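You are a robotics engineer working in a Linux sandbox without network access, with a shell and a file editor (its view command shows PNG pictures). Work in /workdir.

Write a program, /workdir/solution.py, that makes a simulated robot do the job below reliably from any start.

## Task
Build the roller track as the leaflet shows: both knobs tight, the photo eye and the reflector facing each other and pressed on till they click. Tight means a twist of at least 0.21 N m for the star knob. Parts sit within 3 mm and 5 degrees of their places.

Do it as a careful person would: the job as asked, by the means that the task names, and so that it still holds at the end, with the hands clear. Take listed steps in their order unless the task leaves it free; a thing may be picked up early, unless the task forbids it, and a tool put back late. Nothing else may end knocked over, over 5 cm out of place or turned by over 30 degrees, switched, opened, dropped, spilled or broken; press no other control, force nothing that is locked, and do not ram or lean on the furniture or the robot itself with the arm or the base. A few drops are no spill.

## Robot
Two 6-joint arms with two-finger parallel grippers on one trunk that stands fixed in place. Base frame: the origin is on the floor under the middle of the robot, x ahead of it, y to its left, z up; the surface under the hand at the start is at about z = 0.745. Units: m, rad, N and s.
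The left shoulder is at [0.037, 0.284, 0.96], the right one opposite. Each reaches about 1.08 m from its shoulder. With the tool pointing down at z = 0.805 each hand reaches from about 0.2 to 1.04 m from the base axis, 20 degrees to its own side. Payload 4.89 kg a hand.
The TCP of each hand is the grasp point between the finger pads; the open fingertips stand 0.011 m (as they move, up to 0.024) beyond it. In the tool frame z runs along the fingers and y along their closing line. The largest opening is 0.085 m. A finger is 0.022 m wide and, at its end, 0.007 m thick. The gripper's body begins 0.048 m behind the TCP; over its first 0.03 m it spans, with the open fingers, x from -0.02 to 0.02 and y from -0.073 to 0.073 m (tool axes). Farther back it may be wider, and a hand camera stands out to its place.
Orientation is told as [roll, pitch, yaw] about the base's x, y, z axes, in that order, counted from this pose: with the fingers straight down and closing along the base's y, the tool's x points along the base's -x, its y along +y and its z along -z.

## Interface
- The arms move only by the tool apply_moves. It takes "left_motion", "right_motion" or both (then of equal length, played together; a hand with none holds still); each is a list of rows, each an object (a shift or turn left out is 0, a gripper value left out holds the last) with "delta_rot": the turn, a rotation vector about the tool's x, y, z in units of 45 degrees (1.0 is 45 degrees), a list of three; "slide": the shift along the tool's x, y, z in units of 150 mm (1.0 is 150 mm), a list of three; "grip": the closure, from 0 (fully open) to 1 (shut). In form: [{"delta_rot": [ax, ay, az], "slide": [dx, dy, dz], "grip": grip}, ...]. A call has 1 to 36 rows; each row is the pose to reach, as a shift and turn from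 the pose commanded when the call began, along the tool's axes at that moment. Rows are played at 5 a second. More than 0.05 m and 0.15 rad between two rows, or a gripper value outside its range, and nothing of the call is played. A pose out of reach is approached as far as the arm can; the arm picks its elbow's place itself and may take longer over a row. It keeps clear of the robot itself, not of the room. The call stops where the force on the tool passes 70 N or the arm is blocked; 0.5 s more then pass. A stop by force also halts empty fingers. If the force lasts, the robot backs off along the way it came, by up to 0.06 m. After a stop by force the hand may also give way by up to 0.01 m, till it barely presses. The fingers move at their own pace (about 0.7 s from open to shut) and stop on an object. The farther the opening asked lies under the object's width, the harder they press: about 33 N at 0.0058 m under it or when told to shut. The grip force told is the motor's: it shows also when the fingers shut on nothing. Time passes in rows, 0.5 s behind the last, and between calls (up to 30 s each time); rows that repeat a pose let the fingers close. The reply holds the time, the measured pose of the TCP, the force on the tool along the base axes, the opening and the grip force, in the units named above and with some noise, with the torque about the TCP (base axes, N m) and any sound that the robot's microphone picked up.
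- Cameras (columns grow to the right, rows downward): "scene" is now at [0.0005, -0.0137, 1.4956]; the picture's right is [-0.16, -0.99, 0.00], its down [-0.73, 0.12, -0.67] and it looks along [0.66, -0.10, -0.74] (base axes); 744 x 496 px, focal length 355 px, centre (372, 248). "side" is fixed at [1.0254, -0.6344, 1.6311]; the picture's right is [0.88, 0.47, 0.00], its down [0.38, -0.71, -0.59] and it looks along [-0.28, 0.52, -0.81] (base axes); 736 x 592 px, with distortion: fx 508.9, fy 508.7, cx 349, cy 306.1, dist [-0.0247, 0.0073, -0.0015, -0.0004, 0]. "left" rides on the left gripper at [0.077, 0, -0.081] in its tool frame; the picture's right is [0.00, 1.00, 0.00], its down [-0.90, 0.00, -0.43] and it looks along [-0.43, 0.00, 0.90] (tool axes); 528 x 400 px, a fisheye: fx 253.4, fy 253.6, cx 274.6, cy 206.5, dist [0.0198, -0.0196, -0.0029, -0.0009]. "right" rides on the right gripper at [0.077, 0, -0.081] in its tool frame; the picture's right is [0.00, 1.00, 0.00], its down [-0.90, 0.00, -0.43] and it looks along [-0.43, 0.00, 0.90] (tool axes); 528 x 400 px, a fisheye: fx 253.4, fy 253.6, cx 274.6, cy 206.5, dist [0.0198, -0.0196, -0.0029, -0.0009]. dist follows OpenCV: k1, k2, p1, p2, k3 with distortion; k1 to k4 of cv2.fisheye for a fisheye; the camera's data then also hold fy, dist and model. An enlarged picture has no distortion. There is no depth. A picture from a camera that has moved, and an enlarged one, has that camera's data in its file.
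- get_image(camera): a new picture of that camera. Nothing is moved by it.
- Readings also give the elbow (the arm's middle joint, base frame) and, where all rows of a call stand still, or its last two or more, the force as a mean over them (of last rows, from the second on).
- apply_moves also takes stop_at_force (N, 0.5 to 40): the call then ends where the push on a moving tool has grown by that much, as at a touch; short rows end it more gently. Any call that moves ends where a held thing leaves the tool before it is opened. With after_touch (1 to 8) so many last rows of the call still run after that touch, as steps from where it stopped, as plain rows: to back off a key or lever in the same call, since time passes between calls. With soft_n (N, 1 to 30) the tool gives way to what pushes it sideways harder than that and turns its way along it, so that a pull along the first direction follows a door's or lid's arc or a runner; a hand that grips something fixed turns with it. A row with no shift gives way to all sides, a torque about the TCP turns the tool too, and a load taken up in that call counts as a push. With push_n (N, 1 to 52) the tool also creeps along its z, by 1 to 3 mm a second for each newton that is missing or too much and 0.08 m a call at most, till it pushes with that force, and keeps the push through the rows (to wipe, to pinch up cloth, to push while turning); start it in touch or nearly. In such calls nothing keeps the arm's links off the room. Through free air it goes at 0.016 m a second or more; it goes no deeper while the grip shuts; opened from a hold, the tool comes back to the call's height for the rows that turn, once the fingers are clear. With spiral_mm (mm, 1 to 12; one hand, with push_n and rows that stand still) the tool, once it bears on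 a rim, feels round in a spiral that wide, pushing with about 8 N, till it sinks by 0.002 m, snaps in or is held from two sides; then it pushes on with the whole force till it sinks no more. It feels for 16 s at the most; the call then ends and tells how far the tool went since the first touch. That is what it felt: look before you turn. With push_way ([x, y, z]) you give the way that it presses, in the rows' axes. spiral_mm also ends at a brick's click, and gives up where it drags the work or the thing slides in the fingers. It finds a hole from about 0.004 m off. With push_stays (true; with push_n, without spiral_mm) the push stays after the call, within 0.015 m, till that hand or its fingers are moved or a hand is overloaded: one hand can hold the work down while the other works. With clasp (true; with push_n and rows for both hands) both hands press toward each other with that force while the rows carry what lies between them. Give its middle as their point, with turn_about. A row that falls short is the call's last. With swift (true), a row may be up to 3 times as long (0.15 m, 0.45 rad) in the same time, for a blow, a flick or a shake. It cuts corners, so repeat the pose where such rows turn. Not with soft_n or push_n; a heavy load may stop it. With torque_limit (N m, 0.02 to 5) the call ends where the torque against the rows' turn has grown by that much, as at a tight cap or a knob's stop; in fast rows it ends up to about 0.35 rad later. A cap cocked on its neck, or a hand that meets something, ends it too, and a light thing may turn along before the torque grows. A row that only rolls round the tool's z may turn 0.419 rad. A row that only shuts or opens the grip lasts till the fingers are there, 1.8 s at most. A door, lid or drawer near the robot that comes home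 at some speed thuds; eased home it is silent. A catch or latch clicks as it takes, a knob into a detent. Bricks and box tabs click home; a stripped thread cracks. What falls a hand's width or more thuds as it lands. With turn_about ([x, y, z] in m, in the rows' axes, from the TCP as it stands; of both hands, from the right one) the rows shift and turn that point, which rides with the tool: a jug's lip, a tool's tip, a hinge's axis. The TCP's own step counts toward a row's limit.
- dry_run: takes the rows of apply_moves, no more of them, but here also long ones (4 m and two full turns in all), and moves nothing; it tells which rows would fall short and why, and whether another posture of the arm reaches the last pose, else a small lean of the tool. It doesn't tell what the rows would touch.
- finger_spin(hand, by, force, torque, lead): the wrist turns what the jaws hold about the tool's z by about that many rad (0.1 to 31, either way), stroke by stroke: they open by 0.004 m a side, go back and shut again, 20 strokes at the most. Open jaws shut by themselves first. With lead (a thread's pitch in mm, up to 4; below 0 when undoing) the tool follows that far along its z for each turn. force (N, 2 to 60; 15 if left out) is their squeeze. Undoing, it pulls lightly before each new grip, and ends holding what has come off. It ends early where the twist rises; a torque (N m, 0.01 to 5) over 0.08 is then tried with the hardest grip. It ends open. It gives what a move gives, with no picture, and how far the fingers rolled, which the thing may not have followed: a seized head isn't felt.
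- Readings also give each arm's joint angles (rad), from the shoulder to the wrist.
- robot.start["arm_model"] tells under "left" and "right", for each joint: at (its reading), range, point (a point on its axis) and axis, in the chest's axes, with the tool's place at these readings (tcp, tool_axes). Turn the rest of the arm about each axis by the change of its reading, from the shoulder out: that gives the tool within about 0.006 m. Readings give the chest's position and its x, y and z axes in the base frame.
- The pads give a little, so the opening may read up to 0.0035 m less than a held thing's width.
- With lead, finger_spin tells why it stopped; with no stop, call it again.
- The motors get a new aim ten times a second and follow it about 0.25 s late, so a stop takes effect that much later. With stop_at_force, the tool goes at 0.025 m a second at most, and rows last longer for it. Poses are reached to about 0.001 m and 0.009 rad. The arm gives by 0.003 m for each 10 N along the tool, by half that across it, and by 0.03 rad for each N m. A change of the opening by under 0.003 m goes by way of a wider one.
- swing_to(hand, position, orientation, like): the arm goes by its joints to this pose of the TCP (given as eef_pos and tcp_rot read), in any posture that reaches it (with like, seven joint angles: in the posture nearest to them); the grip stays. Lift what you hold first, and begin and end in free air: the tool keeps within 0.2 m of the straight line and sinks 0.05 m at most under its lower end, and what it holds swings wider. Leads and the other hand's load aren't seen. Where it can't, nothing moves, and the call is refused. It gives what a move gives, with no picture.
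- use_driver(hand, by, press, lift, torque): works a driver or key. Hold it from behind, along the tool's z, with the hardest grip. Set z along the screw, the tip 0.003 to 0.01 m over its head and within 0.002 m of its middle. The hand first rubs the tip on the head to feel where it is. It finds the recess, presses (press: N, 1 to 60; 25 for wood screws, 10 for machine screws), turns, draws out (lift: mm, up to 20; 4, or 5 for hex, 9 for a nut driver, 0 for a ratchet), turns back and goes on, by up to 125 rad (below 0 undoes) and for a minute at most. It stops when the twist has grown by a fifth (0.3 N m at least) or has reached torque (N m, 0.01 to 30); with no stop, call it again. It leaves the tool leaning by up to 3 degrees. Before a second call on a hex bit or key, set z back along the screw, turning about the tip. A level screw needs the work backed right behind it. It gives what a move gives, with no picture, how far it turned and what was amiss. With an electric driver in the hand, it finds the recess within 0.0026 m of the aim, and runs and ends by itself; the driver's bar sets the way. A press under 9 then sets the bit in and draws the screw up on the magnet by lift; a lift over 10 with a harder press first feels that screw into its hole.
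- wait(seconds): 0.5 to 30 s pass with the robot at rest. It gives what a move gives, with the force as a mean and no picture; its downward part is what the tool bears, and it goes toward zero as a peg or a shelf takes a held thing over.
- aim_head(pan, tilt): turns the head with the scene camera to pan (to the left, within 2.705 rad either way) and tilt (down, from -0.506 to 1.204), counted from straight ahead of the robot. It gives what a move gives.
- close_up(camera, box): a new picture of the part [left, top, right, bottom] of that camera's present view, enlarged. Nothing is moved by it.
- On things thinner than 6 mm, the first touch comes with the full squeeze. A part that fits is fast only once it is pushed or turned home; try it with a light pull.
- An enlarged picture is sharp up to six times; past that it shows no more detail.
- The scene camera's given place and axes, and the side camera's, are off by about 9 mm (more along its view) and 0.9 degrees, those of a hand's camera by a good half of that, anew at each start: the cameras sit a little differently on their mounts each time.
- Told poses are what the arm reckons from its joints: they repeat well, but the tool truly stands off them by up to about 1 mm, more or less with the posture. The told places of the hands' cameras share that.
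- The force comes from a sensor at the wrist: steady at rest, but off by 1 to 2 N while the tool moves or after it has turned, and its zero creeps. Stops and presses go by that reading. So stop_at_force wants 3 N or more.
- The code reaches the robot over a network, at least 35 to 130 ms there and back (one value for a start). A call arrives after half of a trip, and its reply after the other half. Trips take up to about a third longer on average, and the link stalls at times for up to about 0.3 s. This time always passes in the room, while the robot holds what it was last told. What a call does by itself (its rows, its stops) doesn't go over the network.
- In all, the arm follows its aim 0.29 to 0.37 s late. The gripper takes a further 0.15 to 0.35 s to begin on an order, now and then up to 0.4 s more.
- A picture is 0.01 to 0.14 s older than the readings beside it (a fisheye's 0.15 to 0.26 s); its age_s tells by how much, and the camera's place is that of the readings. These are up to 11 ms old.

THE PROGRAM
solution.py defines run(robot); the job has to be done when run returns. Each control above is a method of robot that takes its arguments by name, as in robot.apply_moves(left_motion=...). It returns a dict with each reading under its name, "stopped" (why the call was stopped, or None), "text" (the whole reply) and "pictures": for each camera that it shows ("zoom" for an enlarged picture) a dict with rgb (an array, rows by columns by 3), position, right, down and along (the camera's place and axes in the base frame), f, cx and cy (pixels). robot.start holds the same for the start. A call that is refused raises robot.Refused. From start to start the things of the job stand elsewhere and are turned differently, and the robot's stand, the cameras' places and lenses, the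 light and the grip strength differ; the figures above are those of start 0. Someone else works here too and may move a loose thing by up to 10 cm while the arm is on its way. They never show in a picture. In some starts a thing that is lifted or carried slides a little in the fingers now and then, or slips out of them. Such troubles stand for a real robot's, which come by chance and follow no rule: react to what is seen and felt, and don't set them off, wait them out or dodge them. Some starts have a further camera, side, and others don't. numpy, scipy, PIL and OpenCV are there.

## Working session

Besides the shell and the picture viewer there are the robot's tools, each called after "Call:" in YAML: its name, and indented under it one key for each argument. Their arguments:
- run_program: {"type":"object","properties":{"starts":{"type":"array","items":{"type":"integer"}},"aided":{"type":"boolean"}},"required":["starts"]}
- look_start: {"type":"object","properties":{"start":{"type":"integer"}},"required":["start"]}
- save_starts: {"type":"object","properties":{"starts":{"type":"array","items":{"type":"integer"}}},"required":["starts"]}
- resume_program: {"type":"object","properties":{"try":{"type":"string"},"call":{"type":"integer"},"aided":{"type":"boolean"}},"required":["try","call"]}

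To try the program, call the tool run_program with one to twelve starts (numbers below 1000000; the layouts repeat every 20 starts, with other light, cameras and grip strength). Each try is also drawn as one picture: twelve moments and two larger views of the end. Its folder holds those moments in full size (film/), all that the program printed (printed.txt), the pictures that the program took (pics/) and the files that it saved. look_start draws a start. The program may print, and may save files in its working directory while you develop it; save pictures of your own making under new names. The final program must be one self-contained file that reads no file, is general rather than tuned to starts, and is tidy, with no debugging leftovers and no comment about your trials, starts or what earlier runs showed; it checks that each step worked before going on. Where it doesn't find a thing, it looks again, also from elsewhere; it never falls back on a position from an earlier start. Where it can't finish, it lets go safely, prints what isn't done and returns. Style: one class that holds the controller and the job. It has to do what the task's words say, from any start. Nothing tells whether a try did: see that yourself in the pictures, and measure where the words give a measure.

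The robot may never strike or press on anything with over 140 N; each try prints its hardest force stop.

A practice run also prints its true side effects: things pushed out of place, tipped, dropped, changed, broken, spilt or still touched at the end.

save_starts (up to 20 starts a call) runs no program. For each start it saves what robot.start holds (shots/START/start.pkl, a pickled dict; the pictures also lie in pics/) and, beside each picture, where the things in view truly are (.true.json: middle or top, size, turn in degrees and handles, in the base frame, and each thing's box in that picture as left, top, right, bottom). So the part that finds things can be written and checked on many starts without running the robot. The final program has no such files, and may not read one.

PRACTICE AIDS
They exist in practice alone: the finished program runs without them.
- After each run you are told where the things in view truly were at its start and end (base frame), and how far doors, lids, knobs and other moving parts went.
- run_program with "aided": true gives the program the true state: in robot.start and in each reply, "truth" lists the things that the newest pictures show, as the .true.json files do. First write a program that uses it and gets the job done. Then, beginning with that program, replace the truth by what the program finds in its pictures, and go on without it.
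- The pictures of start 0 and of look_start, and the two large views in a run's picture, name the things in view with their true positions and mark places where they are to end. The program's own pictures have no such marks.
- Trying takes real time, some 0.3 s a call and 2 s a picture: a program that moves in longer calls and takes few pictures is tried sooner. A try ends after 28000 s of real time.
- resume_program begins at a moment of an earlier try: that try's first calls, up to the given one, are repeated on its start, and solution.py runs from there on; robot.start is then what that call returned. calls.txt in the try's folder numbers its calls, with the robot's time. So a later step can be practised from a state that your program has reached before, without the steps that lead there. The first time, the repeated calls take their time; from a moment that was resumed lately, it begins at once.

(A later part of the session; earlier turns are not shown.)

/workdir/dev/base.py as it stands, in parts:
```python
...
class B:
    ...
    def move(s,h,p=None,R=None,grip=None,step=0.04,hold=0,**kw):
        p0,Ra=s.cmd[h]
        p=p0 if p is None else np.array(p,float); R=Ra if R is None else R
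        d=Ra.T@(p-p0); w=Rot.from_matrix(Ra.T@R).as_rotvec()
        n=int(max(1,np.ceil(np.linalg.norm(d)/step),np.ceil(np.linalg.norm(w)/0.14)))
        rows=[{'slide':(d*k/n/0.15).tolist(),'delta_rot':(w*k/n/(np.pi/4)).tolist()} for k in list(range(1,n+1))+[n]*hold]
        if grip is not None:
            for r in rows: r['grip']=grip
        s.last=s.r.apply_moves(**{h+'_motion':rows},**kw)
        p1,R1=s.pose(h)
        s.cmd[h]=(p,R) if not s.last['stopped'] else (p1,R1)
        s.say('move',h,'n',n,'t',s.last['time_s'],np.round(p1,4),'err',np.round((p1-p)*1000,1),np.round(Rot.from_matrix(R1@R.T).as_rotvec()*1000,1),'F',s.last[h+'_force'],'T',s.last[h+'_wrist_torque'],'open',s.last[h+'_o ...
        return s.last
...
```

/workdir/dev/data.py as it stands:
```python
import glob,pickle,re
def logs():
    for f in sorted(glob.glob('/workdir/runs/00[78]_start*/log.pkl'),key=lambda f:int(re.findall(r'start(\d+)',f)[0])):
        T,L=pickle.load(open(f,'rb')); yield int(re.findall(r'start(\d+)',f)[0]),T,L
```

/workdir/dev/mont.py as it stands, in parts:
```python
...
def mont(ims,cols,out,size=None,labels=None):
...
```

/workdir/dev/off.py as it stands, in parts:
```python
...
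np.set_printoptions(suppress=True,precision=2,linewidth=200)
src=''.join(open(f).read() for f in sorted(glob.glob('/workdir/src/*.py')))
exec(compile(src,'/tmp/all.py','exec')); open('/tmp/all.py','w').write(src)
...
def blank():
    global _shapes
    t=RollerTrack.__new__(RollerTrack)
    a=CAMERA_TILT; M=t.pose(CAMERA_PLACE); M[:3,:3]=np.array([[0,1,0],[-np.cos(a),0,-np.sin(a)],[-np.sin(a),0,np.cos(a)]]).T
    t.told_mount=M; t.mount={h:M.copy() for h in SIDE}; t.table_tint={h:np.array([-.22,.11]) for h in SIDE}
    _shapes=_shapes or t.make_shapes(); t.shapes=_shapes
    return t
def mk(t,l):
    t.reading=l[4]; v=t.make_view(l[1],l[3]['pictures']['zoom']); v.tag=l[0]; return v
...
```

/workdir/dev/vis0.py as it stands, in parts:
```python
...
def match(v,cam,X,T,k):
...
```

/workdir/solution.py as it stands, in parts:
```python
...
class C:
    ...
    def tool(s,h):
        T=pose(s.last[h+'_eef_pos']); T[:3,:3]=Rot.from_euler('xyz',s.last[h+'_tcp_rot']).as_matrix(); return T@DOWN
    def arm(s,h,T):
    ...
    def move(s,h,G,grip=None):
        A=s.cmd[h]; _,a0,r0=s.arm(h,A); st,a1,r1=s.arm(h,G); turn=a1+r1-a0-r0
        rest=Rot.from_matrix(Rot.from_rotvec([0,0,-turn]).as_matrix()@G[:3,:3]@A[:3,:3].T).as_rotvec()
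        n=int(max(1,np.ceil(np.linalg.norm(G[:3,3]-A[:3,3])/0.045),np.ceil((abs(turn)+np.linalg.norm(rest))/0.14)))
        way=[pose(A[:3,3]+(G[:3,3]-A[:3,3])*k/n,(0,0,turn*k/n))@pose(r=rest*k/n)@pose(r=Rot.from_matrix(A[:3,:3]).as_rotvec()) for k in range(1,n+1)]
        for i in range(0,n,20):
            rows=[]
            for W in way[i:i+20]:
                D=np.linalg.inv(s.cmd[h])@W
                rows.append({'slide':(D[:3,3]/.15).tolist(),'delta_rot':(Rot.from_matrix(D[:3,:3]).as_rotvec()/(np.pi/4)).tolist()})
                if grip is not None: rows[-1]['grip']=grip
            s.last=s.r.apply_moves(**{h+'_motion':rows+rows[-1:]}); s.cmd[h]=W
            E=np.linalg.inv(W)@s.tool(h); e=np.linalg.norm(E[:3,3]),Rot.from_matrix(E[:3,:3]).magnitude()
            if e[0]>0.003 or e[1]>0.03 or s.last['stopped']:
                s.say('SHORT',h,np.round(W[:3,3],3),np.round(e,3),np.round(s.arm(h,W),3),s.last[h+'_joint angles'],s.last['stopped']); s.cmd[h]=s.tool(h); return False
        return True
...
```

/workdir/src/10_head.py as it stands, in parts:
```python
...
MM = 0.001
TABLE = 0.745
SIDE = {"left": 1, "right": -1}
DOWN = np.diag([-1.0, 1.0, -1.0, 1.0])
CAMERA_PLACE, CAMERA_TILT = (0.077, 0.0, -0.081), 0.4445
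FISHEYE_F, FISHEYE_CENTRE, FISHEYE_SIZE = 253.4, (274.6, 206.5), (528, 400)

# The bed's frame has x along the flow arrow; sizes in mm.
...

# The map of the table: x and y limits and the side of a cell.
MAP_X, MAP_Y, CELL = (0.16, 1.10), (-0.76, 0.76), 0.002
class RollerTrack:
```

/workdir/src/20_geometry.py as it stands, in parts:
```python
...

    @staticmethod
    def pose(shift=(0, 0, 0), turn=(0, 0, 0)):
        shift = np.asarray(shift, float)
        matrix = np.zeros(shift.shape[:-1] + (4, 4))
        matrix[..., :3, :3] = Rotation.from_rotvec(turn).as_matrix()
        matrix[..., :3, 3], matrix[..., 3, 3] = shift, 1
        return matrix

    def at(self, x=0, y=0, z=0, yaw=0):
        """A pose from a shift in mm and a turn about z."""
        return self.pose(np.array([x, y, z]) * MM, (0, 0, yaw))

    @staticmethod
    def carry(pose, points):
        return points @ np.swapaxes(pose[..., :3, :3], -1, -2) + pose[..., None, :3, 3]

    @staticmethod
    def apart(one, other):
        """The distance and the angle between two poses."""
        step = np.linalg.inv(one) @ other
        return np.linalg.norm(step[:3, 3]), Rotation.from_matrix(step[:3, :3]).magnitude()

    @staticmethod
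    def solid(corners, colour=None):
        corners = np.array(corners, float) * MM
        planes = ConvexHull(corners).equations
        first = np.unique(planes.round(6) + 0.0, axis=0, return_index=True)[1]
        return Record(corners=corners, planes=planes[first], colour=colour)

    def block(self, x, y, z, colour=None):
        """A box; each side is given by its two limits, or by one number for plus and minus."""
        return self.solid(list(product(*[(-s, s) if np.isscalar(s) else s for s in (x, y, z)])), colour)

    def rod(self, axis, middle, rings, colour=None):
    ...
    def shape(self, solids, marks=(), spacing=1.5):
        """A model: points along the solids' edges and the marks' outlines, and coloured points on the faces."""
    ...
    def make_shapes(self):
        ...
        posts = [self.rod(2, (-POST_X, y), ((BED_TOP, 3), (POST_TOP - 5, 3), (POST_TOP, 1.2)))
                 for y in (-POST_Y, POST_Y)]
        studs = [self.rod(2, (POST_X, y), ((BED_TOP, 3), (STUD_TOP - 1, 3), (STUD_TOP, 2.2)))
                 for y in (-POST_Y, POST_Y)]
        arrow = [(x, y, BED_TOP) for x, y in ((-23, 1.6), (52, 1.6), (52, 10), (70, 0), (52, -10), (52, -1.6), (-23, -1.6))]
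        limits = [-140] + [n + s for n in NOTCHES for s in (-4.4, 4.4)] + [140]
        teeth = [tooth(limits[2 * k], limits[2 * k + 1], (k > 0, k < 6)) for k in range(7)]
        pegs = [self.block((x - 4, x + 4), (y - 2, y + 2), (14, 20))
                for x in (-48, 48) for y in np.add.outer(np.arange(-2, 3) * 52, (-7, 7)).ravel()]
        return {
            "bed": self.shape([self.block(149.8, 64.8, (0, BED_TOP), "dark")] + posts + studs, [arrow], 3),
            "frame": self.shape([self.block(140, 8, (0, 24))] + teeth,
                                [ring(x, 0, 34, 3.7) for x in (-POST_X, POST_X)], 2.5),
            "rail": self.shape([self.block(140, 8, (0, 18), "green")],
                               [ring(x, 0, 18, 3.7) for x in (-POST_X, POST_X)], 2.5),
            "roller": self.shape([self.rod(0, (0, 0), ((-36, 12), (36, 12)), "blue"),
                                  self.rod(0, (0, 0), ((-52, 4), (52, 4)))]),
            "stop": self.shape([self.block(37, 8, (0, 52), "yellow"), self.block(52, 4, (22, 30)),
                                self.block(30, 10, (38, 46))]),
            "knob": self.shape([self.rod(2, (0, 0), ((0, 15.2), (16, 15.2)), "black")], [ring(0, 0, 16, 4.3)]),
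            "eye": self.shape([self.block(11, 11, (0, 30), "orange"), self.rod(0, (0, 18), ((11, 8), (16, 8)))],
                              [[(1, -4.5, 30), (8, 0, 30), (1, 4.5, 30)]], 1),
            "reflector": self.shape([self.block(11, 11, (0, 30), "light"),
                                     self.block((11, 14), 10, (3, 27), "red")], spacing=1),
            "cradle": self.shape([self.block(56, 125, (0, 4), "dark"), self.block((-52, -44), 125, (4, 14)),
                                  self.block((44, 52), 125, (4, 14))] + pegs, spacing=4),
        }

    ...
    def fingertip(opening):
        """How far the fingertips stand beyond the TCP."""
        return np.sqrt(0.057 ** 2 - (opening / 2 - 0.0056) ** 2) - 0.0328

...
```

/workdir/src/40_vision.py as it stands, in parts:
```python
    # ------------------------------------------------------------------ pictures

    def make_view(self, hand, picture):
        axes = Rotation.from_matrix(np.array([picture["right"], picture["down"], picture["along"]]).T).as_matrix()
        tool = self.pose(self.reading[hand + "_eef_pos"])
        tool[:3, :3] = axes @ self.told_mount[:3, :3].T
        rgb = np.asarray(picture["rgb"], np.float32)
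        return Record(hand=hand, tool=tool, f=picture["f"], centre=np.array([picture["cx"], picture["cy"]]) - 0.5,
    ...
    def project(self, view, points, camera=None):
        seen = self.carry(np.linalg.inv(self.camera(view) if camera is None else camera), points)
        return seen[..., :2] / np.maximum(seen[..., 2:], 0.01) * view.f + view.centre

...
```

View /workdir/start0/pics/000_scene.png

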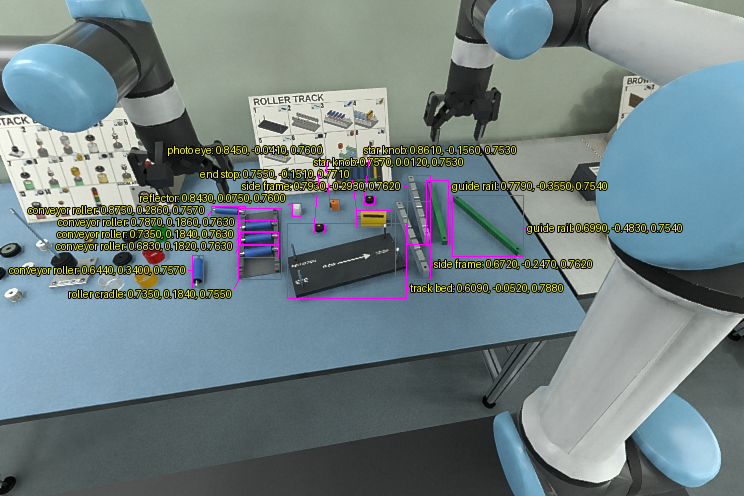

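```bash
cd /workdir && cat dev/mont.py && cat > /tmp/a.py <<'E'
exec(open('/workdir/dev/off.py').read())
from data import logs
for s,T,L in logs():
    if s==4:
        ims=[l[3]['pictures']['zoom']['rgb'] for l in L if l[0]=='survey']
        M=np.vstack([np.hstack([cv2.resize(i,(400,400),interpolation=cv2.INTER_AREA) for i in ims[k:k+4]]) for k in (0,4)])
        cv2.imwrite('/tmp/m.png',M[...,::-1])
        for t in T: print(t['name'],t['centre'],t['size'],t['yaw'],t.get('tilt'))
E
python3 /tmp/a.py
```

```text
import sys,cv2,numpy as np
def mont(ims,cols,out,size=None,labels=None):
    ims=[i.copy() if size is None else cv2.resize(i,size,interpolation=cv2.INTER_AREA) for i in ims]
    H=max(i.shape[0] for i in ims); W=max(i.shape[1] for i in ims)
    rows=(len(ims)+cols-1)//cols
    m=np.zeros((rows*H,cols*W,3),np.uint8)
    for k,i in enumerate(ims):
        if labels: cv2.putText(i,str(labels[k]),(3,14),0,0.5,(255,0,255),1,cv2.LINE_AA)
        m[k//cols*H:k//cols*H+i.shape[0],k%cols*W:k%cols*W+i.shape[1]]=i
    cv2.imwrite(out,m[...,::-1])
track bed [0.607, -0.04, 0.788] [0.3, 0.13, 0.086] -92.0 0
side frame [0.707, -0.242, 0.762] [0.28, 0.016, 0.034] 0.0 0
guide rail [0.707, -0.328, 0.754] [0.28, 0.016, 0.018] -4.0 0
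side frame [0.749, -0.278, 0.762] [0.28, 0.016, 0.034] -2.0 0
guide rail [0.625, -0.387, 0.754] [0.28, 0.016, 0.018] 2.0 0
conveyor roller [0.578, 0.35, 0.757] [0.024, 0.104, 0.024] 12.0 4
conveyor roller [0.359, 0.027, 0.757] [0.024, 0.104, 0.024] -120.0 24
conveyor roller [0.74, 0.061, 0.757] [0.024, 0.104, 0.024] -160.0 26
conveyor roller [0.741, 0.198, 0.763] [0.024, 0.104, 0.024] 0.0 0
conveyor roller [0.819, 0.215, 0.76] [0.024, 0.104, 0.024] 85.0 7
end stop [0.793, -0.062, 0.771] [0.02, 0.104, 0.052] 98.0 0
star knob [0.76, -0.126, 0.753] [0.032, 0.032, 0.016] 24.0 0
star knob [0.653, -0.48, 0.753] [0.032, 0.032, 0.016] -99.0 0
photo eye [0.734, 0.297, 0.76] [0.022, 0.027, 0.03] 18.0 0
reflector [0.464, 0.028, 0.76] [0.022, 0.025, 0.03] -119.0 0
roller cradle [0.689, 0.198, 0.755] [0.112, 0.25, 0.02] -90.0 0
```

View /tmp/m.png

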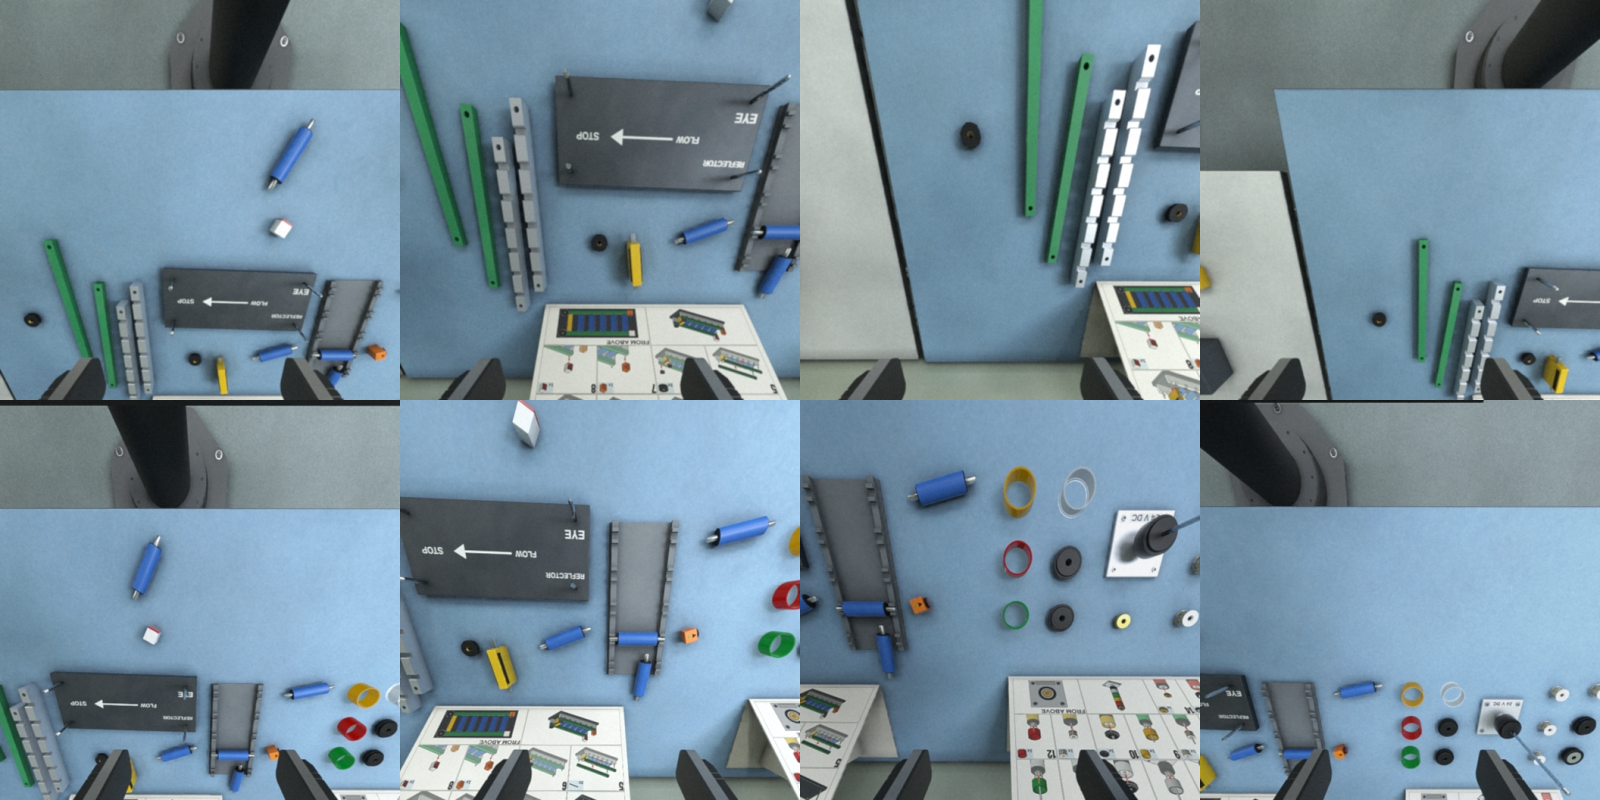

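```bash
cd /workdir && df -h . | tail -1; ls runs/008_start4 runs/008_start4/pics | head -20; cat > /tmp/a.py <<'E'
exec(open('/workdir/dev/off.py').read())
t=blank()
L=pickle.load(open('runs/006_start0/log.pkl','rb'))
cal=pickle.load(open('/tmp/cal0.pkl','rb')); print(cal)
ims=[]
for i in (29,30,31,32):
    l=L[i]; print(l[0],l[1],l[2],l[4][l[1]+'_opening'],list(l[3]['pictures']))
    p=list(l[3]['pictures'].values())[0]
    ims.append((255*(p['rgb']/255.)**0.6).astype(np.uint8))
mont(ims[:4],2,'/tmp/m.png')
E
python3 /tmp/a.py
```

```text
/dev/vda        252G  2.1G   80G   3% /
runs/008_start4:
calls.txt
dev.txt
film
film.png
log.pkl
pics
printed.txt
solution.py

runs/008_start4/pics:
000_left.json
000_left.png
000_right.json
000_right.png
000_scene.json
000_scene.png
000_side.json
000_side.png
004_zoom.json
[-0.   -0.   -0.   -0.    0.   -0.    0.61 -0.05 -1.4   0.02 -0.   -0.   -0.    0.    0.   -0.    0.    0.   -0.    0.    0.   -0.   -0.    0.    0.    0.   -0.    0.   -0.    0.   -0.   -0.    0.
  0.   -0.   -0.   -0.    0.    0.   -0.    0.    0.    0.   -0.   -0.    0.    0.   -0.    0.   -0.   -0.   -0.    0.   -0.   -0.   -0.    0.   -0.    0.    0.    0.   -0.   -0.    0.   -0.    0.
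  0.   -0.   -0.    0.   -0.    0.   -0.    0.   -0.    0.    0.  ]
grip0.0 right [155, 190, 395, 400] 0.0851 ['zoom']
grip0.5 right [155, 190, 395, 400] 0.0424 ['zoom']
grip0.8 right [215, 225, 335, 345] 0.0173 ['zoom']
grip1.0 right [215, 225, 335, 345] 0.0 ['zoom']
```

View /tmp/m.png

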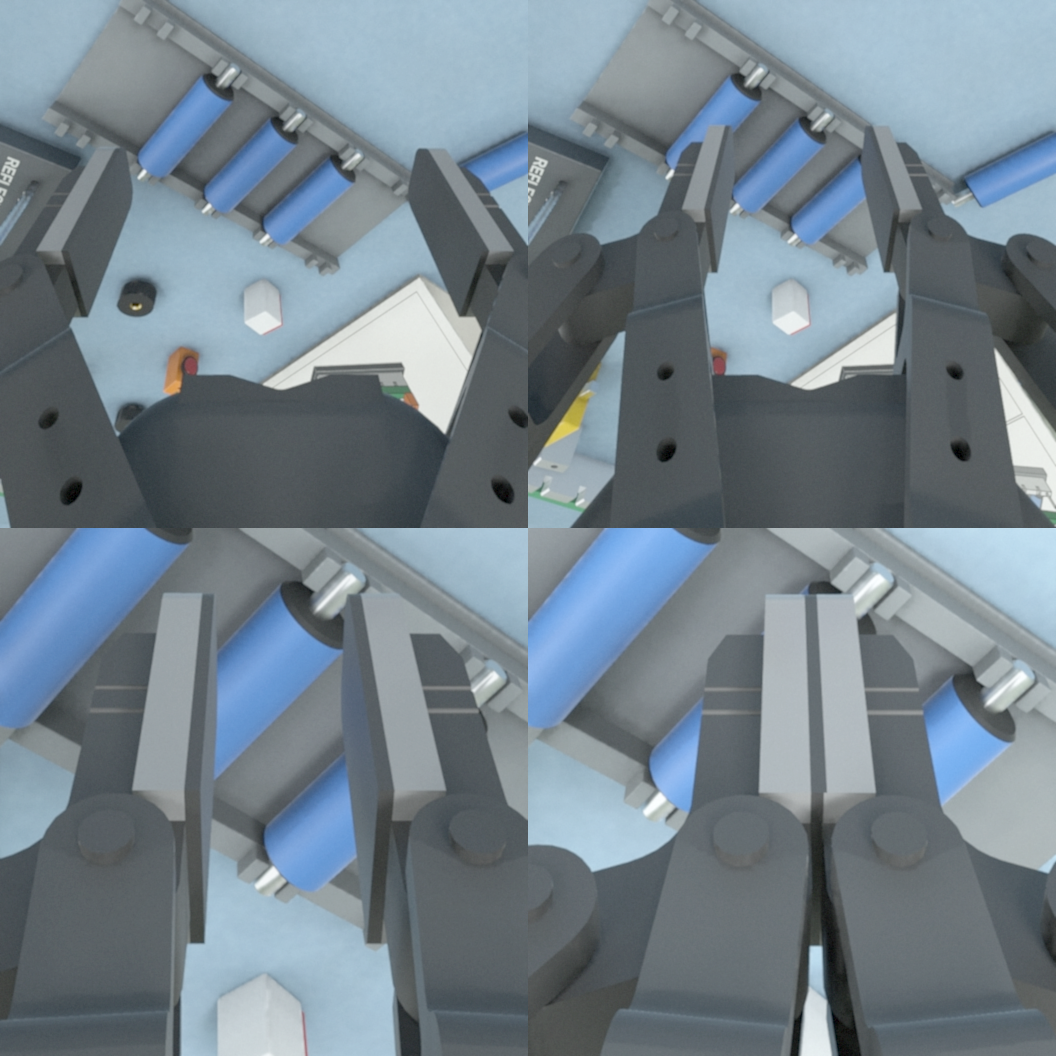

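```bash
cd /workdir && cat > /tmp/a.py <<'E'
exec(open('/workdir/dev/off.py').read())
t=blank()
L=pickle.load(open('runs/006_start0/log.pkl','rb'))
cal=pickle.load(open('/tmp/cal0.pkl','rb')); print(cal[:6]*1000)
t.mount['right']=t.told_mount@t.pose(cal[:3],cal[3:6])
def back(v,u,w,x):
    d=t.mount['right'][:3,:3]@np.r_[(np.array([u,w])-v.centre)/v.f,1]; o=t.mount['right'][:3,3]
    return (o+d*(x/1000-o[0])/d[0])*1000
v=mk(t,L[32])
for n,u,w,x in (('tipL',766,595,11),('tipR',853,595,11),('baseL',759,793,11),('baseR',875,793,11),('folltipL',728,635,7.3),('folltipR',892,635,7.3),('follL',707,660,7.3),('follR',915,660,7.3),('follL2',697,810,7.3),('follR2',938,812,7.3),('pinL',741,838,19.5),('pinR',900,838,19.5),('knuL',675,835,17.5),('knuR',965,835,17.5),('knuTop',745,795,17.5),('outer',545,846,13.5),('elbow',620,860,7.3)):
    print(n,back(v,u-528,w-528,x))
v=mk(t,L[30])
for n,u,w,x in (('tipL',706,125,11),('tipL',727,125,11),('tipR',864,125,11),('tipR',886,125,11),('pinL',666,231,19.5),('pinR',941,225,19.5),('pin2L',566,250,15),('pin2R',1040,250,15),('body',800,378,15),('body',800,378,20),('body',800,378,30)):
    print(n,back(v,u-528,w,x))
v=mk(t,L[29])
for n,u,w,x in (('tipL',96,148,11),('tipL',116,148,11),('tipR',425,150,11),('tipR',445,150,11),('pinL',8,272,19.5),('bodyL',182,377,-15),('bodyR',378,377,-15),('bodyL',182,377,15),('bodyR',378,377,15),('bodyL',182,377,25),('bodyL',120,437,15),('bodyR',447,437,15)):
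    print(n,back(v,u,w,x))
print([t.fingertip(o) for o in (0,.0424,.085)])
E
python3 /tmp/a.py
```

```text
[-2.44 -2.78 -3.35 -4.25  2.71 -3.94]
tipL [11.   -5.04 21.45]
tipR [11.    6.12 21.52]
baseL [ 11.    -5.   -12.56]
baseR [ 11.     6.22 -12.52]
folltipL [ 7.3  -9.8  17.93]
folltipR [ 7.3  10.99 18.05]
follL [  7.3  -12.07  12.84]
follR [ 7.3  13.31 12.97]
follL2 [  7.3  -11.25 -11.14]
follR2 [  7.3   12.74 -11.31]
pinL [ 19.5   -6.   -25.95]
pinR [ 19.5    6.79 -25.9 ]
knuL [ 17.5  -11.63 -23.8 ]
knuR [ 17.5   12.55 -23.71]
knuTop [ 17.5   -5.98 -19.33]
outer [ 13.5  -23.42 -21.34]
elbow [  7.3  -17.95 -17.32]
tipL [ 11.   -27.82  19.51]
tipL [ 11.   -21.4   19.55]
tipR [11.   20.65 19.81]
tipR [11.   27.42 19.85]
pinL [ 19.5  -25.66 -28.19]
pinR [ 19.5   27.1  -26.57]
pin2L [ 15.   -45.36 -28.78]
pin2R [ 15.    46.45 -28.5 ]
body [ 15.    -0.68 -50.38]
body [ 20.    -0.82 -52.84]
body [ 30.    -1.08 -57.76]
tipL [ 11.   -48.64   8.07]
tipL [ 11.   -43.05   8.1 ]
tipR [11.   43.56  7.67]
tipR [11.   49.18  7.7 ]
pinL [ 19.5  -45.31 -36.87]
bodyL [-15.   -18.85 -35.47]
bodyR [-15.   22.5 -35.4]
bodyL [ 15.   -13.72 -50.28]
bodyR [ 15.    14.7  -50.23]
bodyL [ 25.   -12.01 -55.21]
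bodyL [ 15.   -20.5  -57.11]
bodyR [ 15.    21.88 -57.06]
[np.float64(0.02392424525720902), np.float64(0.022023717495259297), np.float64(0.010644102016269134)]
```

```bash
cd /workdir && python3 - <<'E'
import re
p='src/20_geometry.py'; s=open(p).read()
s=s[:s.index('    @staticmethod\n    def fingertip')]+'''    @staticmethod
    def fingertip(opening):
        """How far the fingertips stand beyond the TCP."""
        return np.sqrt(0.057 ** 2 - (opening / 2 - 0.0056) ** 2) - 0.034

    def gripper(self, opening):
        """The solids of a hand in its tool frame: body, wrist, camera, and each finger's pad, back and links."""
        gap, tip = opening / 2 / MM, self.fingertip(opening) / MM
        solids = [self.block(20, 44, (-78, -51)), self.block(40, 44, (-240, -70)), self.block((55, 100), 22, (-125, -62))]
        outlines = ((11, ((gap, tip), (gap + 7, tip), (gap + 7, tip - 37), (gap, tip - 37))),
                    (7.5, ((gap + 6, tip - 4), (gap + 10.5, tip - 4), (gap + 13, tip - 9), (gap + 13, tip - 40), (gap + 6, tip - 40))),
                    (19, ((gap - 0.5, tip - 41), (gap + 13, tip - 41), (20, -78), (5, -78))),
                    (14, ((gap + 10, tip - 36), (gap + 31, tip - 39), (73, -62), (73, -78), (30, -78))))
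        return solids + [self.solid([(x, side * y, z) for x in (-half, half) for y, z in outline])
                         for half, outline in outlines for side in (-1, 1)]

    def hand_points(self, opening):
        share = np.linspace(0, 1, 5)[:, None]
        return np.unique(np.vstack([one + share * (other - one) for solid in self.gripper(opening)
                                    for one, other in combinations(solid.corners, 2)]).round(4), axis=0)

    def clearance(self, points, obstacles, limit=0.02):
        """How far each set of points stays from the obstacles (solids, pose) as it comes down from above."""
        gaps = np.full(points.shape[:-1], limit)
        for solids, pose in obstacles:
            corners = self.carry(pose, np.vstack([solid.corners for solid in solids]))
            near = np.all((points > corners.min(0) - (limit, limit, 1)) & (points < corners.max(0) + limit), axis=-1)
            for solid in solids if near.any() else ():
                planes = solid.planes @ np.linalg.inv(pose)
                planes = planes[planes[:, 2] > -0.2]
                gaps[near] = np.minimum(gaps[near], (points[near] @ planes[:, :3].T + planes[:, 3]).max(1))
        return gaps.min(-1)
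'''
s=s.replace('''self.block(37, 8, (0, 52), "yellow")''','''self.block(36, 8, (0, 52), "yellow")''').replace('self.block(30, 10, (38, 46))','self.block(30, 10, (39, 47))')
s=s.replace('((0, 15.2), (16, 15.2))','((0, 15), (16, 15))').replace('self.block((-52, -44), 125, (4, 14))','self.block((-54, -46), 125, (4, 14))').replace('self.block((44, 52), 125, (4, 14))','self.block((46, 54), 125, (4, 14))').replace('for x in (-48, 48) for y','for x in (-50, 50) for y')
open(p,'w').write(s)
p='src/10_head.py'; s=open(p).read()
s=s.replace('''FISHEYE_F, FISHEYE_CENTRE, FISHEYE_SIZE = 253.4, (274.6, 206.5), (528, 400)
''','''FAR_BOX, LONG_BOX, NEAR_BOX = [125, 2, 425, 260], [215, 2, 335, 365], [215, 70, 335, 360]
''')
s=s.replace('''# The map of the table''','''# How each part is gripped (mm, in its frame): its width, and the choices for the fingertips' height and for
# the shift toward the camera's side. A rail is held off its middle, so that the camera sees its hole.
GRIPS = {"frame": (16, (14, 20, 25), (0, -7, 7)), "rail": (16, (5.5, 8), (42,)),
         "roller": (24, (-8, -5, -3), (0, -8, 8, -16, 16, -24, 24)), "stop": (20, (30, 35), (0, -8, 8, -16, 16)),
         "knob": (31, (4.5,), (0,)), "eye": (22, (10, 15), (0,)), "reflector": (22, (10, 15), (0,))}

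# The map of the table''')
open(p,'w').write(s)
E
cat > src/30_arm.py <<'E'

    # ------------------------------------------------------------------ arms

    def __init__(self, robot):
        self.robot, self.reading = robot, robot.start
        self.aim = {hand: self.tool(hand) for hand in SIDE}
        self.told_mount = self.pose(CAMERA_PLACE, (0, -CAMERA_TILT, 0)) @ self.at(yaw=np.pi / 2)
        self.mount = {hand: self.told_mount for hand in SIDE}
        self.table_tint = {hand: np.array([-0.22, 0.11]) for hand in SIDE}
        self.shapes = self.make_shapes()
        self.hand = self.bed = self.held = None
        self.loose, self.built, self.clutter = [], [], []

    def tool(self, hand):
        pose = self.pose(self.reading[hand + "_eef_pos"])
        pose[:3, :3] = Rotation.from_euler("xyz", self.reading[hand + "_tcp_rot"]).as_matrix()
        return pose @ DOWN

    def down(self, x, y, z, yaw):
        return self.pose((x, y, z), (0, 0, yaw)) @ DOWN

    def raised(self, pose, height):
        return self.pose((0, 0, height)) @ pose

    @staticmethod
    def posture(hand, pose):
        """The arm's stretch, the turn of its shoulder and the roll of its wrist for a tool pose."""
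        wrist = pose[:3, 3] - 0.242 * pose[:3, 2] - (0.06, 0.42 * SIDE[hand], 0.96)
        turn = np.arctan2(wrist[1], wrist[0]) + SIDE[hand] * np.arcsin(min(1, 0.134 / np.hypot(*wrist[:2])))
        across = np.array([-np.sin(turn), np.cos(turn), 0])
        out = np.cross(pose[:3, 2], across)
        out /= np.linalg.norm(out)
        link = wrist - 0.1 * out
        return np.linalg.norm(link - across * (link @ across)), turn, np.arctan2(-out @ pose[:3, 1], -out @ pose[:3, 0])

    def reaches(self, hand, pose):
        stretch, _, roll = self.posture(hand, pose)
        return 0.17 < stretch < 0.808 and abs(roll) < 2.9

    def play(self, way, opening=None, **options):
        """Takes the working hand through a list of poses; tells whether that ran without a stop."""
        hand = self.hand
        for first in range(0, len(way), 36):
            part = np.array(way[first:first + 36])
            rows = [{"slide": (step[:3, 3] / 0.15).tolist(),
                     "delta_rot": (Rotation.from_matrix(step[:3, :3]).as_rotvec() / (np.pi / 4)).tolist()}
                    for step in np.linalg.inv(self.aim[hand]) @ part]
            for row in rows if opening is not None else ():
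                row["grip"] = float(np.clip(1 - opening / 0.085, 0, 1))
            self.reading = self.robot.apply_moves(**{hand + "_motion": rows}, **options)
            self.aim[hand] = part[-1]
            distance, angle = self.apart(part[-1], self.tool(hand))
            if self.reading["stopped"] or distance > 0.012 or angle > 0.06:
                self.aim[hand] = self.tool(hand)
                return False
        return True

    def line(self, start, goal, step=0.04):
        """Poses from one to the other that start and end gently and keep the wrist within its range."""
        turn = sum(self.posture(self.hand, goal)[1:]) - sum(self.posture(self.hand, start)[1:])
        rest = Rotation.from_matrix((self.at(yaw=-turn) @ goal)[:3, :3] @ start[:3, :3].T).as_rotvec()
        shift = goal[:3, 3] - start[:3, 3]
        count = int(np.pi / 2 * max(np.linalg.norm(shift) / step, (abs(turn) + np.linalg.norm(rest)) / 0.14)) + 1
        way = []
        for share in (1 - np.cos(np.arange(1, count + 1) * np.pi / count)) / 2:
            way.append(self.at(yaw=turn * share) @ self.pose(turn=rest * share) @ start)
            way[-1][:3, 3] = start[:3, 3] + shift * share
        return way

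    def move(self, *goals, opening=None):
        """Moves through free air by way of the given poses, and makes sure that the hand has arrived."""
        hand, way = self.hand, [self.aim[self.hand]]
        for goal in goals:
            way += self.line(way[-1], goal)
        for _ in range(3):
            if not self.play(way[1:] + way[-1:] * 2, opening):
                break
            miss = self.tool(hand)[:3, 3] - goal[:3, 3]
            twist = Rotation.from_matrix(self.tool(hand)[:3, :3] @ goal[:3, :3].T).as_rotvec()
            miss, twist = miss - miss.clip(-0.6 * MM, 0.6 * MM), twist - twist.clip(-0.0055, 0.0055)
            self.aim[hand] = self.pose(turn=twist) @ goal
            self.aim[hand][:3, 3] = goal[:3, 3] + miss
            if np.linalg.norm(miss) < 0.5 * MM and np.linalg.norm(twist) < 0.004:
                return
            way = [self.aim[hand]] + self.line(self.aim[hand], goal)
        if self.reading["stopped"] or self.apart(self.tool(hand), goal)[0] > 3 * MM:
            raise RuntimeError("a move fell short")

    def obstacles(self, without=None):
        things = [thing for thing in self.loose if thing is not without]
        found = [(self.shapes[thing.kind].solids, thing.pose) for thing in things] + self.clutter
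        if self.bed is not None:
            found += [(self.shapes[kind].solids, self.bed @ place) for kind, place in [("bed", np.eye(4))] + self.built]
        return found

    def travel(self, goal, opening=None):
        """Goes up, across above everything in the way, and down to a pose."""
        points = self.hand_points(opening or self.reading[self.hand + "_opening"])[::3]
        if self.held:
            points = np.vstack([points, self.carry(self.held.pose, self.shapes[self.held.kind].edges[::2, 0])])
        start = self.aim[self.hand]
        for height in np.arange(max(start[2, 3], goal[2, 3]), 1.3, 0.015):
            ends = [self.raised(pose, height - pose[2, 3]) for pose in (start, goal)]
            swept = self.carry(np.array(ends + self.line(*ends, step=0.015)), points)
            if swept[..., 2].min() > TABLE + 0.02 and self.clearance(swept, self.obstacles()).min() > 0.011:
                break
        self.move(*ends, goal, opening=opening)

    def feel(self, goal, force, step):
        """Goes straight to a pose in short steps; tells whether it got there without a touch of that force."""
        start = self.aim[self.hand]
        count = int(np.linalg.norm(goal[:3, 3] - start[:3, 3]) / step) + 1
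        way = [self.pose((start[:3, 3] - goal[:3, 3]) * (1 - k / count)) @ goal for k in range(1, count + 1)]
        return self.play(way + way[-1:], stop_at_force=force)

    def grip(self, opening):
        self.play([self.aim[self.hand]] * 5, opening)

    def park(self):
        if self.hand:
            start = self.aim[self.hand]
            self.move(self.raised(start, max(0, 1.08 - start[2, 3])),
                      self.down(0.4, 0.78 * SIDE[self.hand], 1.15, 0.6 * SIDE[self.hand]))
        self.hand = None

    def use(self, hand):
        """Makes a hand the working one; the other waits aside."""
        if hand != self.hand:
            self.park()
            self.hand = hand
E
cat > dev/trace.py <<'E'


# ---------------------------------------------------------------- dev wrapper (not in the final file)
import pickle as _pk, time as _tm, re as _re, traceback as _tb
_OUT = None
def _say(*a):
    print(*a, file=_OUT, flush=True)
def _f(v, n=1): return '(' + ' '.join('%.*f' % (n, x) for x in np.ravel(v)) + ')'
def _p6(T): return _f(T[:3, 3] * 1000) + _f(np.degrees(Rotation.from_matrix(T[:3, :3]).as_rotvec()), 2)
class _Proxy:
    def __init__(s, robot):
        s.r = robot; s.start = robot.start; s.Refused = robot.Refused; s.log = []; s.t = None; s.truth = robot.start.get('truth')
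    def __getattr__(s, name):
        def call(**kw):
            try: r = getattr(s.r, name)(**kw)
            except s.Refused as e:
                s.log.append((name, kw, str(e))); _say('#%d REFUSED' % len(s.log), name, e); raise
            q = dict(r); q['pictures'] = {k: {a: b for a, b in p.items() if a != 'rgb'} for k, p in (r.get('pictures') or {}).items()}
            s.log.append((name, kw, q))
            if r.get('truth'): s.truth = r['truth']
            h = s.t.hand
            if h and h + '_eef_pos' in r:
                opts = {k: v for k, v in kw.items() if 'motion' not in k and k != 'hand'}
                extra = [l for l in r['text'].split('\n') if not _re.match(r'(left|right)_|chest|head|time_s', l)]
                p = np.array(r[h + '_eef_pos']) * 1000 - (0, 0, 745)
                _say('  #%d' % len(s.log), h[0], '' if name == 'apply_moves' else name, opts or '', _f(p), 'F' + _f(r[h + '_force']), 'T' + _f(r[h + '_wrist_torque'], 2),
                     'o%.1f g%.0f' % (r[h + '_opening'] * 1000, r[h + '_grip_force']), ' | '.join(extra)[:260])
            return r
        return call
class _Dev(RollerTrack):
    shots = []
    def fit(s, view, shape, guess, spread, *a, **k):
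        r = RollerTrack.fit(s, view, shape, guess, spread, *a, **k)
        name = ([n for n, v in s.shapes.items() if v is shape] + ['track'])[0]
        if r is None: _say('    fit', name, None)
        else:
            _say('    fit', name, 'd' + _p6(np.linalg.inv(guess) @ r.pose), 'e%.2f c%.2f n%d' % (r.edge, r.colour, len(r.seen.points)))
            s.shots.append((len(s.robot.log), name, s.project(view, s.carry(r.pose, r.seen.points)).astype(np.float32), r.edge, r.colour))
        return r
def _traced(name):
    def method(s, *a, **k):
        _say('>', name, *[x if isinstance(x, (str, int, float)) else getattr(x, 'kind', '') for x in a], 't=%.0f' % s.reading['time_s'])
        try: return getattr(super(_Dev, s), name)(*a, **k)
        except Exception as e:
            _say('!', name, repr(e)); raise
    return method
for _n in ('survey', 'calibrate', 'pick', 'insert', 'set_down', 'tighten', 'press_on', 'check', 'inspect', 'stand_up', 'hand_over', 'recover'):
    if hasattr(RollerTrack, _n): setattr(_Dev, _n, _traced(_n))
_MAIN = _Dev
#EXTRA#
def run(robot):
    global _OUT
    _OUT = open(getattr(robot, 'out', 'dev.txt'), 'w'); p = _Proxy(robot); t = _MAIN(p); p.t = t; t0 = _tm.time(); c0 = _tm.process_time()
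    try: t.run()
    except Exception:
        _say(_tb.format_exc()); print('CRASH', _tb.format_exc()[-300:])
    _say('real %.0f s cpu %.0f s calls %d' % (_tm.time() - t0, _tm.process_time() - c0, len(p.log)))
    st = dict(robot.start); st['pictures'] = {}
    _pk.dump((st, p.log, t.shots), open(getattr(robot, 'pk', 'log.pkl'), 'wb'))
E
cat > dev/build.py <<'E'
"""build.py final | dev [extra.py ...]"""
import sys,glob
src=''.join(open(f).read() for f in sorted(glob.glob('/workdir/src/*.py')))
if sys.argv[1]!='final':
    src+=open('/workdir/dev/trace.py').read().replace('#EXTRA#',''.join(open('/workdir/dev/'+f).read() for f in sys.argv[2:]))
compile(src,'solution.py','exec'); open('/workdir/solution.py','w').write(src); print(len(src.split('\n')),'lines')
E
python3 - <<'E'
import numpy as np
from scipy.spatial.transform import Rotation as R
a=.4445
print((R.from_rotvec([0,-a,0])*R.from_rotvec([0,0,np.pi/2])).as_matrix().T)
import pickle,cv2
T,L=pickle.load(open('/workdir/runs/008_start4/log.pkl','rb'))
im=cv2.imread('/workdir/runs/008_start4/pics/004_zoom.png')[...,::-1]
print(np.abs(im.astype(int)-L[0][3]['pictures']['zoom']['rgb']).max())
print(L[0][4]['text'][:300], '....', L[0][4]['text'][-300:])
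E
head -8 runs/008_start4/calls.txt | cut -c1-200
```

```text
[[ 1.66533454e-16  1.00000000e+00  5.55111512e-17]
 [-9.02825782e-01  1.66533454e-16 -4.30006521e-01]
 [-4.30006521e-01  0.00000000e+00  9.02825782e-01]]
0
time_s: 6.0
left_eef_pos: [0.4005, 0.7804, 1.1499]
left_tcp_rot: [0.0, -0.002, 0.6]
left_force: [-0.2, 0.4, 0.5]
left_wrist_torque: [-0.09, -0.04, 0.02]
left_opening: 0.0428
left_grip_force: 0.0
left_joint angles: [-1.087, -0.035, 0.0, 1.588, 1.555, 1.571, -0.487]
left_elbow: [0.0589, 0.4042, 1.3851 .... oint angles: [0.346, 0.059, 0.0, 1.62, 1.679, 1.571, 0.346]
right_elbow: [0.082, -0.405, 1.3839]
right joints allow a turn about the tool's z of: [2.618, -3.316]
chest position: [-0.0, 0.0, 0.9601]
chest axes: [[1.0, 0.0001, 0.0], [-0.0001, 1.0, 0.0], [0.0, 0.0, 1.0]]
head pan, tilt: [-0.117, 0.923]
1 3.9 s apply_moves
2 6.0 s apply_moves
3 6.0 s close_up
4 8.3 s apply_moves
5 8.4 s close_up
6 10.8 s apply_moves
7 10.8 s close_up
8 13.3 s apply_moves
```

```bash
cd /workdir && python3 - <<'E'
p='src/40_vision.py'; s=open(p).read()
s=s.replace('''    # ------------------------------------------------------------------ pictures

''','''
    # ------------------------------------------------------------------ pictures

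    def look(self, box):
        return self.make_view(self.hand, self.robot.close_up(camera=self.hand, box=box)["pictures"]["zoom"])

''').rstrip()+'\n'
open(p,'w').write(s)
E
cat > src/60_job.py <<'E'

    # ------------------------------------------------------------------ the job

    def calibrate(self):
        """Finds how the working hand's camera sits on its mount, from views of the bed."""
        hand, shape, views = self.hand, self.shapes["bed"], []
        for shift, height, yaw in ((0.1, 1.02, 0), (-0.1, 1.02, 0), (0, 0.95, 1.5), (0, 0.95, -1.5)):
            goal = self.down(*self.bed[:2, 3] + (0.03 * np.cos(yaw), shift + 0.03 * np.sin(yaw)), height, yaw)
            while not self.reaches(hand, goal):
                goal[:2, 3] += 0.02 * ((0.4, 0.2 * SIDE[hand]) - goal[:2, 3])
            self.travel(goal, opening=0.085)
            views.append(self.look(FAR_BOX))
        for spread in ((14, 14, 8, 1.5, 1.5, 3), (3, 3, 3, 0.7, 0.7, 1)):
            fits = [self.fit(view, shape, self.bed, spread) for view in views]
            fits = [fit for fit in fits if fit and fit.edge > 0.3]
            if len(fits) < 3:
                raise RuntimeError("the bed is not where it was seen")

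            def unpack(values):
                return (self.told_mount @ self.pose(values[:3] * 0.004, values[3:6] * 0.008),
                        self.bed @ self.at(values[6] * 30, values[7] * 30, 0, values[8] * 0.1))

            def misfit(values):
                mount, bed = unpack(values)
                parts = [values]
                for fit in fits:
                    view, points = fit.seen.view, fit.seen.points[::len(fit.seen.points) // 12]
                    parts.append((self.project(view, self.carry(bed, points), view.tool @ mount)
                                  - self.project(view, self.carry(fit.pose, points))).ravel())
                return np.concatenate(parts)

            self.mount[hand], self.bed = unpack(least_squares(misfit, np.zeros(9), loss="soft_l1").x)

    def steps(self):
        """What the leaflet shows, in its order: each part's kind and its place on the bed."""
        sides, quarter = (-POST_Y, POST_Y), np.pi / 2
        return ([("frame", self.at(0, y, BED_TOP)) for y in sides]
                + [("roller", self.at(x, 0, BED_TOP + 28, quarter)) for x in NOTCHES[:5]]
                + [("stop", self.at(NOTCHES[5], 0, BED_TOP + 2, quarter))]
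                + [("rail", self.at(0, y, FRAME_TOP)) for y in sides]
                + [("knob", self.at(POST_X, y, RAIL_TOP)) for y in sides]
                + [("eye", self.at(-POST_X, -POST_Y, RAIL_TOP, quarter)),
                   ("reflector", self.at(-POST_X, POST_Y, RAIL_TOP, -quarter))])

    def level(self, pose):
        """A pose without its tilt."""
        return self.pose(pose[:3, 3], (0, 0, np.arctan2(pose[1, 0], pose[0, 0])))

    def turns(self, kind):
        """The turns about its z that leave a part looking the same."""
        count = {"knob": 12, "eye": 1, "reflector": 1}.get(kind, 2)
        return [self.at(yaw=2 * np.pi * k / count) for k in range(count)]

    def grasps(self, thing):
        """The ways to grip a part from above, each with the tool's pose in the part's frame and a cost."""
        width, heights, shifts = GRIPS[thing.kind]
        count = 12 if thing.kind == "knob" else 2
        grasps = []
        for spare, spare_cost in ((14, 0), (8, 0.15), (5, 0.35)):
            tips = self.fingertip(width * MM) / MM
            options = list(product(range(count), enumerate(heights), shifts))
            poses = np.array([self.at(yaw=2 * np.pi * k / count) @ self.at(-shift, 0, height + tips) @ DOWN
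                              for k, (_, height), shift in options])
            gaps = self.clearance(self.carry(self.level(thing.pose) @ poses, self.hand_points((width + spare) * MM)),
                                  self.obstacles(thing))
            grasps += [Record(pose=pose, opening=(width + spare) * MM,
                              cost=spare_cost + 0.2 * rank + 0.012 * abs(shift - shifts[0]) + self.crowding(gap))
                       for pose, (_, (rank, _), shift), gap in zip(poses, options, gaps)]
        return grasps

    @staticmethod
    def crowding(gap):
        return np.exp(-gap / 0.003) if gap > 0 else 1 - gap / 0.002

    def plan(self, kind, place, things, hands=SIDE):
        """The best choice of part, hand, grasp and turn at its place; without a turn where one hand can't do both."""
        plans = []
        for thing in things:
            for hand, grasp in product(hands, self.grasps(thing)):
                tool = self.level(thing.pose) @ grasp.pose
                if self.reaches(hand, tool) and self.reaches(hand, self.raised(tool, 0.1)):
                    cost = grasp.cost + 0.1 * (hand != self.hand)
                    plans.append(Record(thing=thing, hand=hand, grasp=grasp, turn=None, cost=cost + 1.5))
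                    for turn in self.turns(kind)[::3 if kind == "knob" else 1]:
                        tool = self.bed @ place @ turn @ grasp.pose
                        if self.reaches(hand, tool) and self.reaches(hand, self.raised(tool, 0.09)):
                            facing = tool[:3, 0] @ self.bed[:3, 0] if kind in ("frame", "rail") else 0
                            plans.append(Record(thing=thing, hand=hand, grasp=grasp, turn=turn, cost=cost + 0.1 * facing))
        return min(plans, key=lambda plan: plan.cost, default=None)

    def pick(self, plan, place):
        thing, kind = plan.thing, plan.thing.kind
        shape, long = self.shapes[kind], kind in ("frame", "rail")
        self.use(plan.hand)
        self.travel(self.raised(self.level(thing.pose) @ plan.grasp.pose, 0.14 if long else 0.08), plan.grasp.opening)
        view = self.look(FAR_BOX if long else LONG_BOX)
        tilt = 8 if kind == "roller" else 0.5
        fit = self.fit(view, shape, thing.pose, (9, 9, 3, 0.5, tilt, 3 if long else 15), self.obstacles(thing), thing.pose)
        if not fit or fit.edge < 0.3:
            raise RuntimeError("the part is not where it was seen")
        thing.pose = fit.pose
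        tool = self.level(thing.pose) @ plan.grasp.pose
        self.move(self.raised(tool, 0.035))
        if not self.feel(tool, 8, 4 * MM):
            raise RuntimeError("the fingers met something")
        self.grip(0)
        if abs(self.reading[self.hand + "_opening"] / MM - GRIPS[kind][0] + 1.5) > 4:
            raise RuntimeError("the part is not in the fingers")
        self.loose.remove(thing)
        self.held = Record(kind=kind, pose=np.linalg.inv(self.tool(self.hand)) @ thing.pose)
        self.move(self.raised(tool, 0.03))

    def align(self, place, height, wide):
        """Looks at the held part and the bed in one picture, and brings the part to that height over its place."""
        held, kind = self.held, self.held.kind
        view = self.look(LONG_BOX)
        fit = self.fit(view, self.shapes[kind], view.tool @ held.pose, (8, 1.5, 6, 1, 8, 1) if wide else (2, 1, 2, 0.7, 2, 0.7), (), view.tool)
        held.pose = np.linalg.inv(view.tool) @ fit.pose
        blockers = [(self.shapes[kind].solids, fit.pose)] + [(self.shapes[k].solids, self.bed @ p) for k, p in self.built]
        fit = self.fit(view, self.shapes["bed"], self.bed, (4, 4, 2, 0.3, 0.3, 1.5), blockers)
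        self.bed = fit.pose
        goal = self.bed @ place @ np.linalg.inv(held.pose)
        self.move(self.raised(goal, height))
        return goal
E
cat > dev/aided.py <<'E'
_KIND={'track bed':'bed','side frame':'frame','guide rail':'rail','conveyor roller':'roller','end stop':'stop','star knob':'knob','photo eye':'eye','reflector':'reflector','roller cradle':'cradle'}
class _Aided(_MAIN):
    def truepose(t,th):
        k=_KIND[th['name']]; yaw=np.radians(th['yaw']); c=np.array(th['centre'])
        if k in('roller','stop','eye'): yaw+=np.pi/2
        if k=='reflector': yaw-=np.pi/2
        T=t.pose([c[0],c[1],c[2] if k=='roller' else TABLE],(0,0,yaw))
        return T@t.at({'eye':-2.5,'reflector':-1.5}.get(k,0))
    def survey(s):
        s.loose=[]
        for th in s.robot.start['truth']:
            if th['name']=='track bed': s.bed=s.truepose(th)
            elif th['name'] in _KIND: s.loose.append(Record(kind=_KIND[th['name']],pose=s.truepose(th)))
_MAIN=_Aided
E
cat > dev/exp1.py <<'E'
class _Exp(_MAIN):
    def run(s):
        s.survey()
        for h in ('left','right'):
            s.use(h); s.calibrate(); _say('mount',_p6(np.linalg.inv(s.told_mount)@s.mount[h]),'bed',_p6(s.bed))
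        # touch the table with shut and with open fingers
        for o in (0,0.03):
            s.travel(s.down(.4,-.2,TABLE+.032,0),opening=o); s.grip(o)
            for z in np.arange(26,18,-1.): 
                s.play([s.down(.4,-.2,TABLE+z*MM,0)]*3)
            s.move(s.down(.4,-.2,TABLE+.05,0))
        for kind,place in s.steps()[:10]:
            plan=s.plan(kind,place,[t for t in s.loose if t.kind==kind])
            _say('plan',kind,plan.hand,_p6(plan.thing.pose),_p6(plan.grasp.pose),plan.grasp.opening,plan.cost,plan.turn is None)
            s.pick(plan,place); place=place@plan.turn
            up={'frame':.078,'rail':.044,'roller':.022,'stop':.04}[kind]
            s.travel(s.raised(s.bed@place@np.linalg.inv(s.held.pose) if kind!='roller' else s.bed@place@plan.grasp.pose,up))
            g=s.align(place,up,True); g=s.align(place,up,False)
            _say('held',_p6(np.linalg.inv(plan.grasp.pose@s.held.pose)),'goal',_p6(g))
            if kind in('frame','rail'):
                s.feel(s.raised(g,up-.023),6,2*MM); s.look(LONG_BOX)
            s.feel(s.raised(g,.004),8,4*MM)
            s.feel(s.raised(g,-.003),6,1.5*MM)
            s.grip((GRIPS[kind][0]+7)*MM); s.held=None; s.built.append((kind,place))
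            s.move(s.raised(s.aim[s.hand],.07)); v=s.look(FAR_BOX)
            s.fit(v,s.shapes[kind],s.bed@place,(4,4,4,1,2,2),[(s.shapes[k].solids,s.bed@p) for k,p in s.built[:-1]],s.bed@place)
        s.park()
_MAIN=_Exp
E
python3 dev/build.py dev aided.py exp1.py
```

```text
734 lines
```

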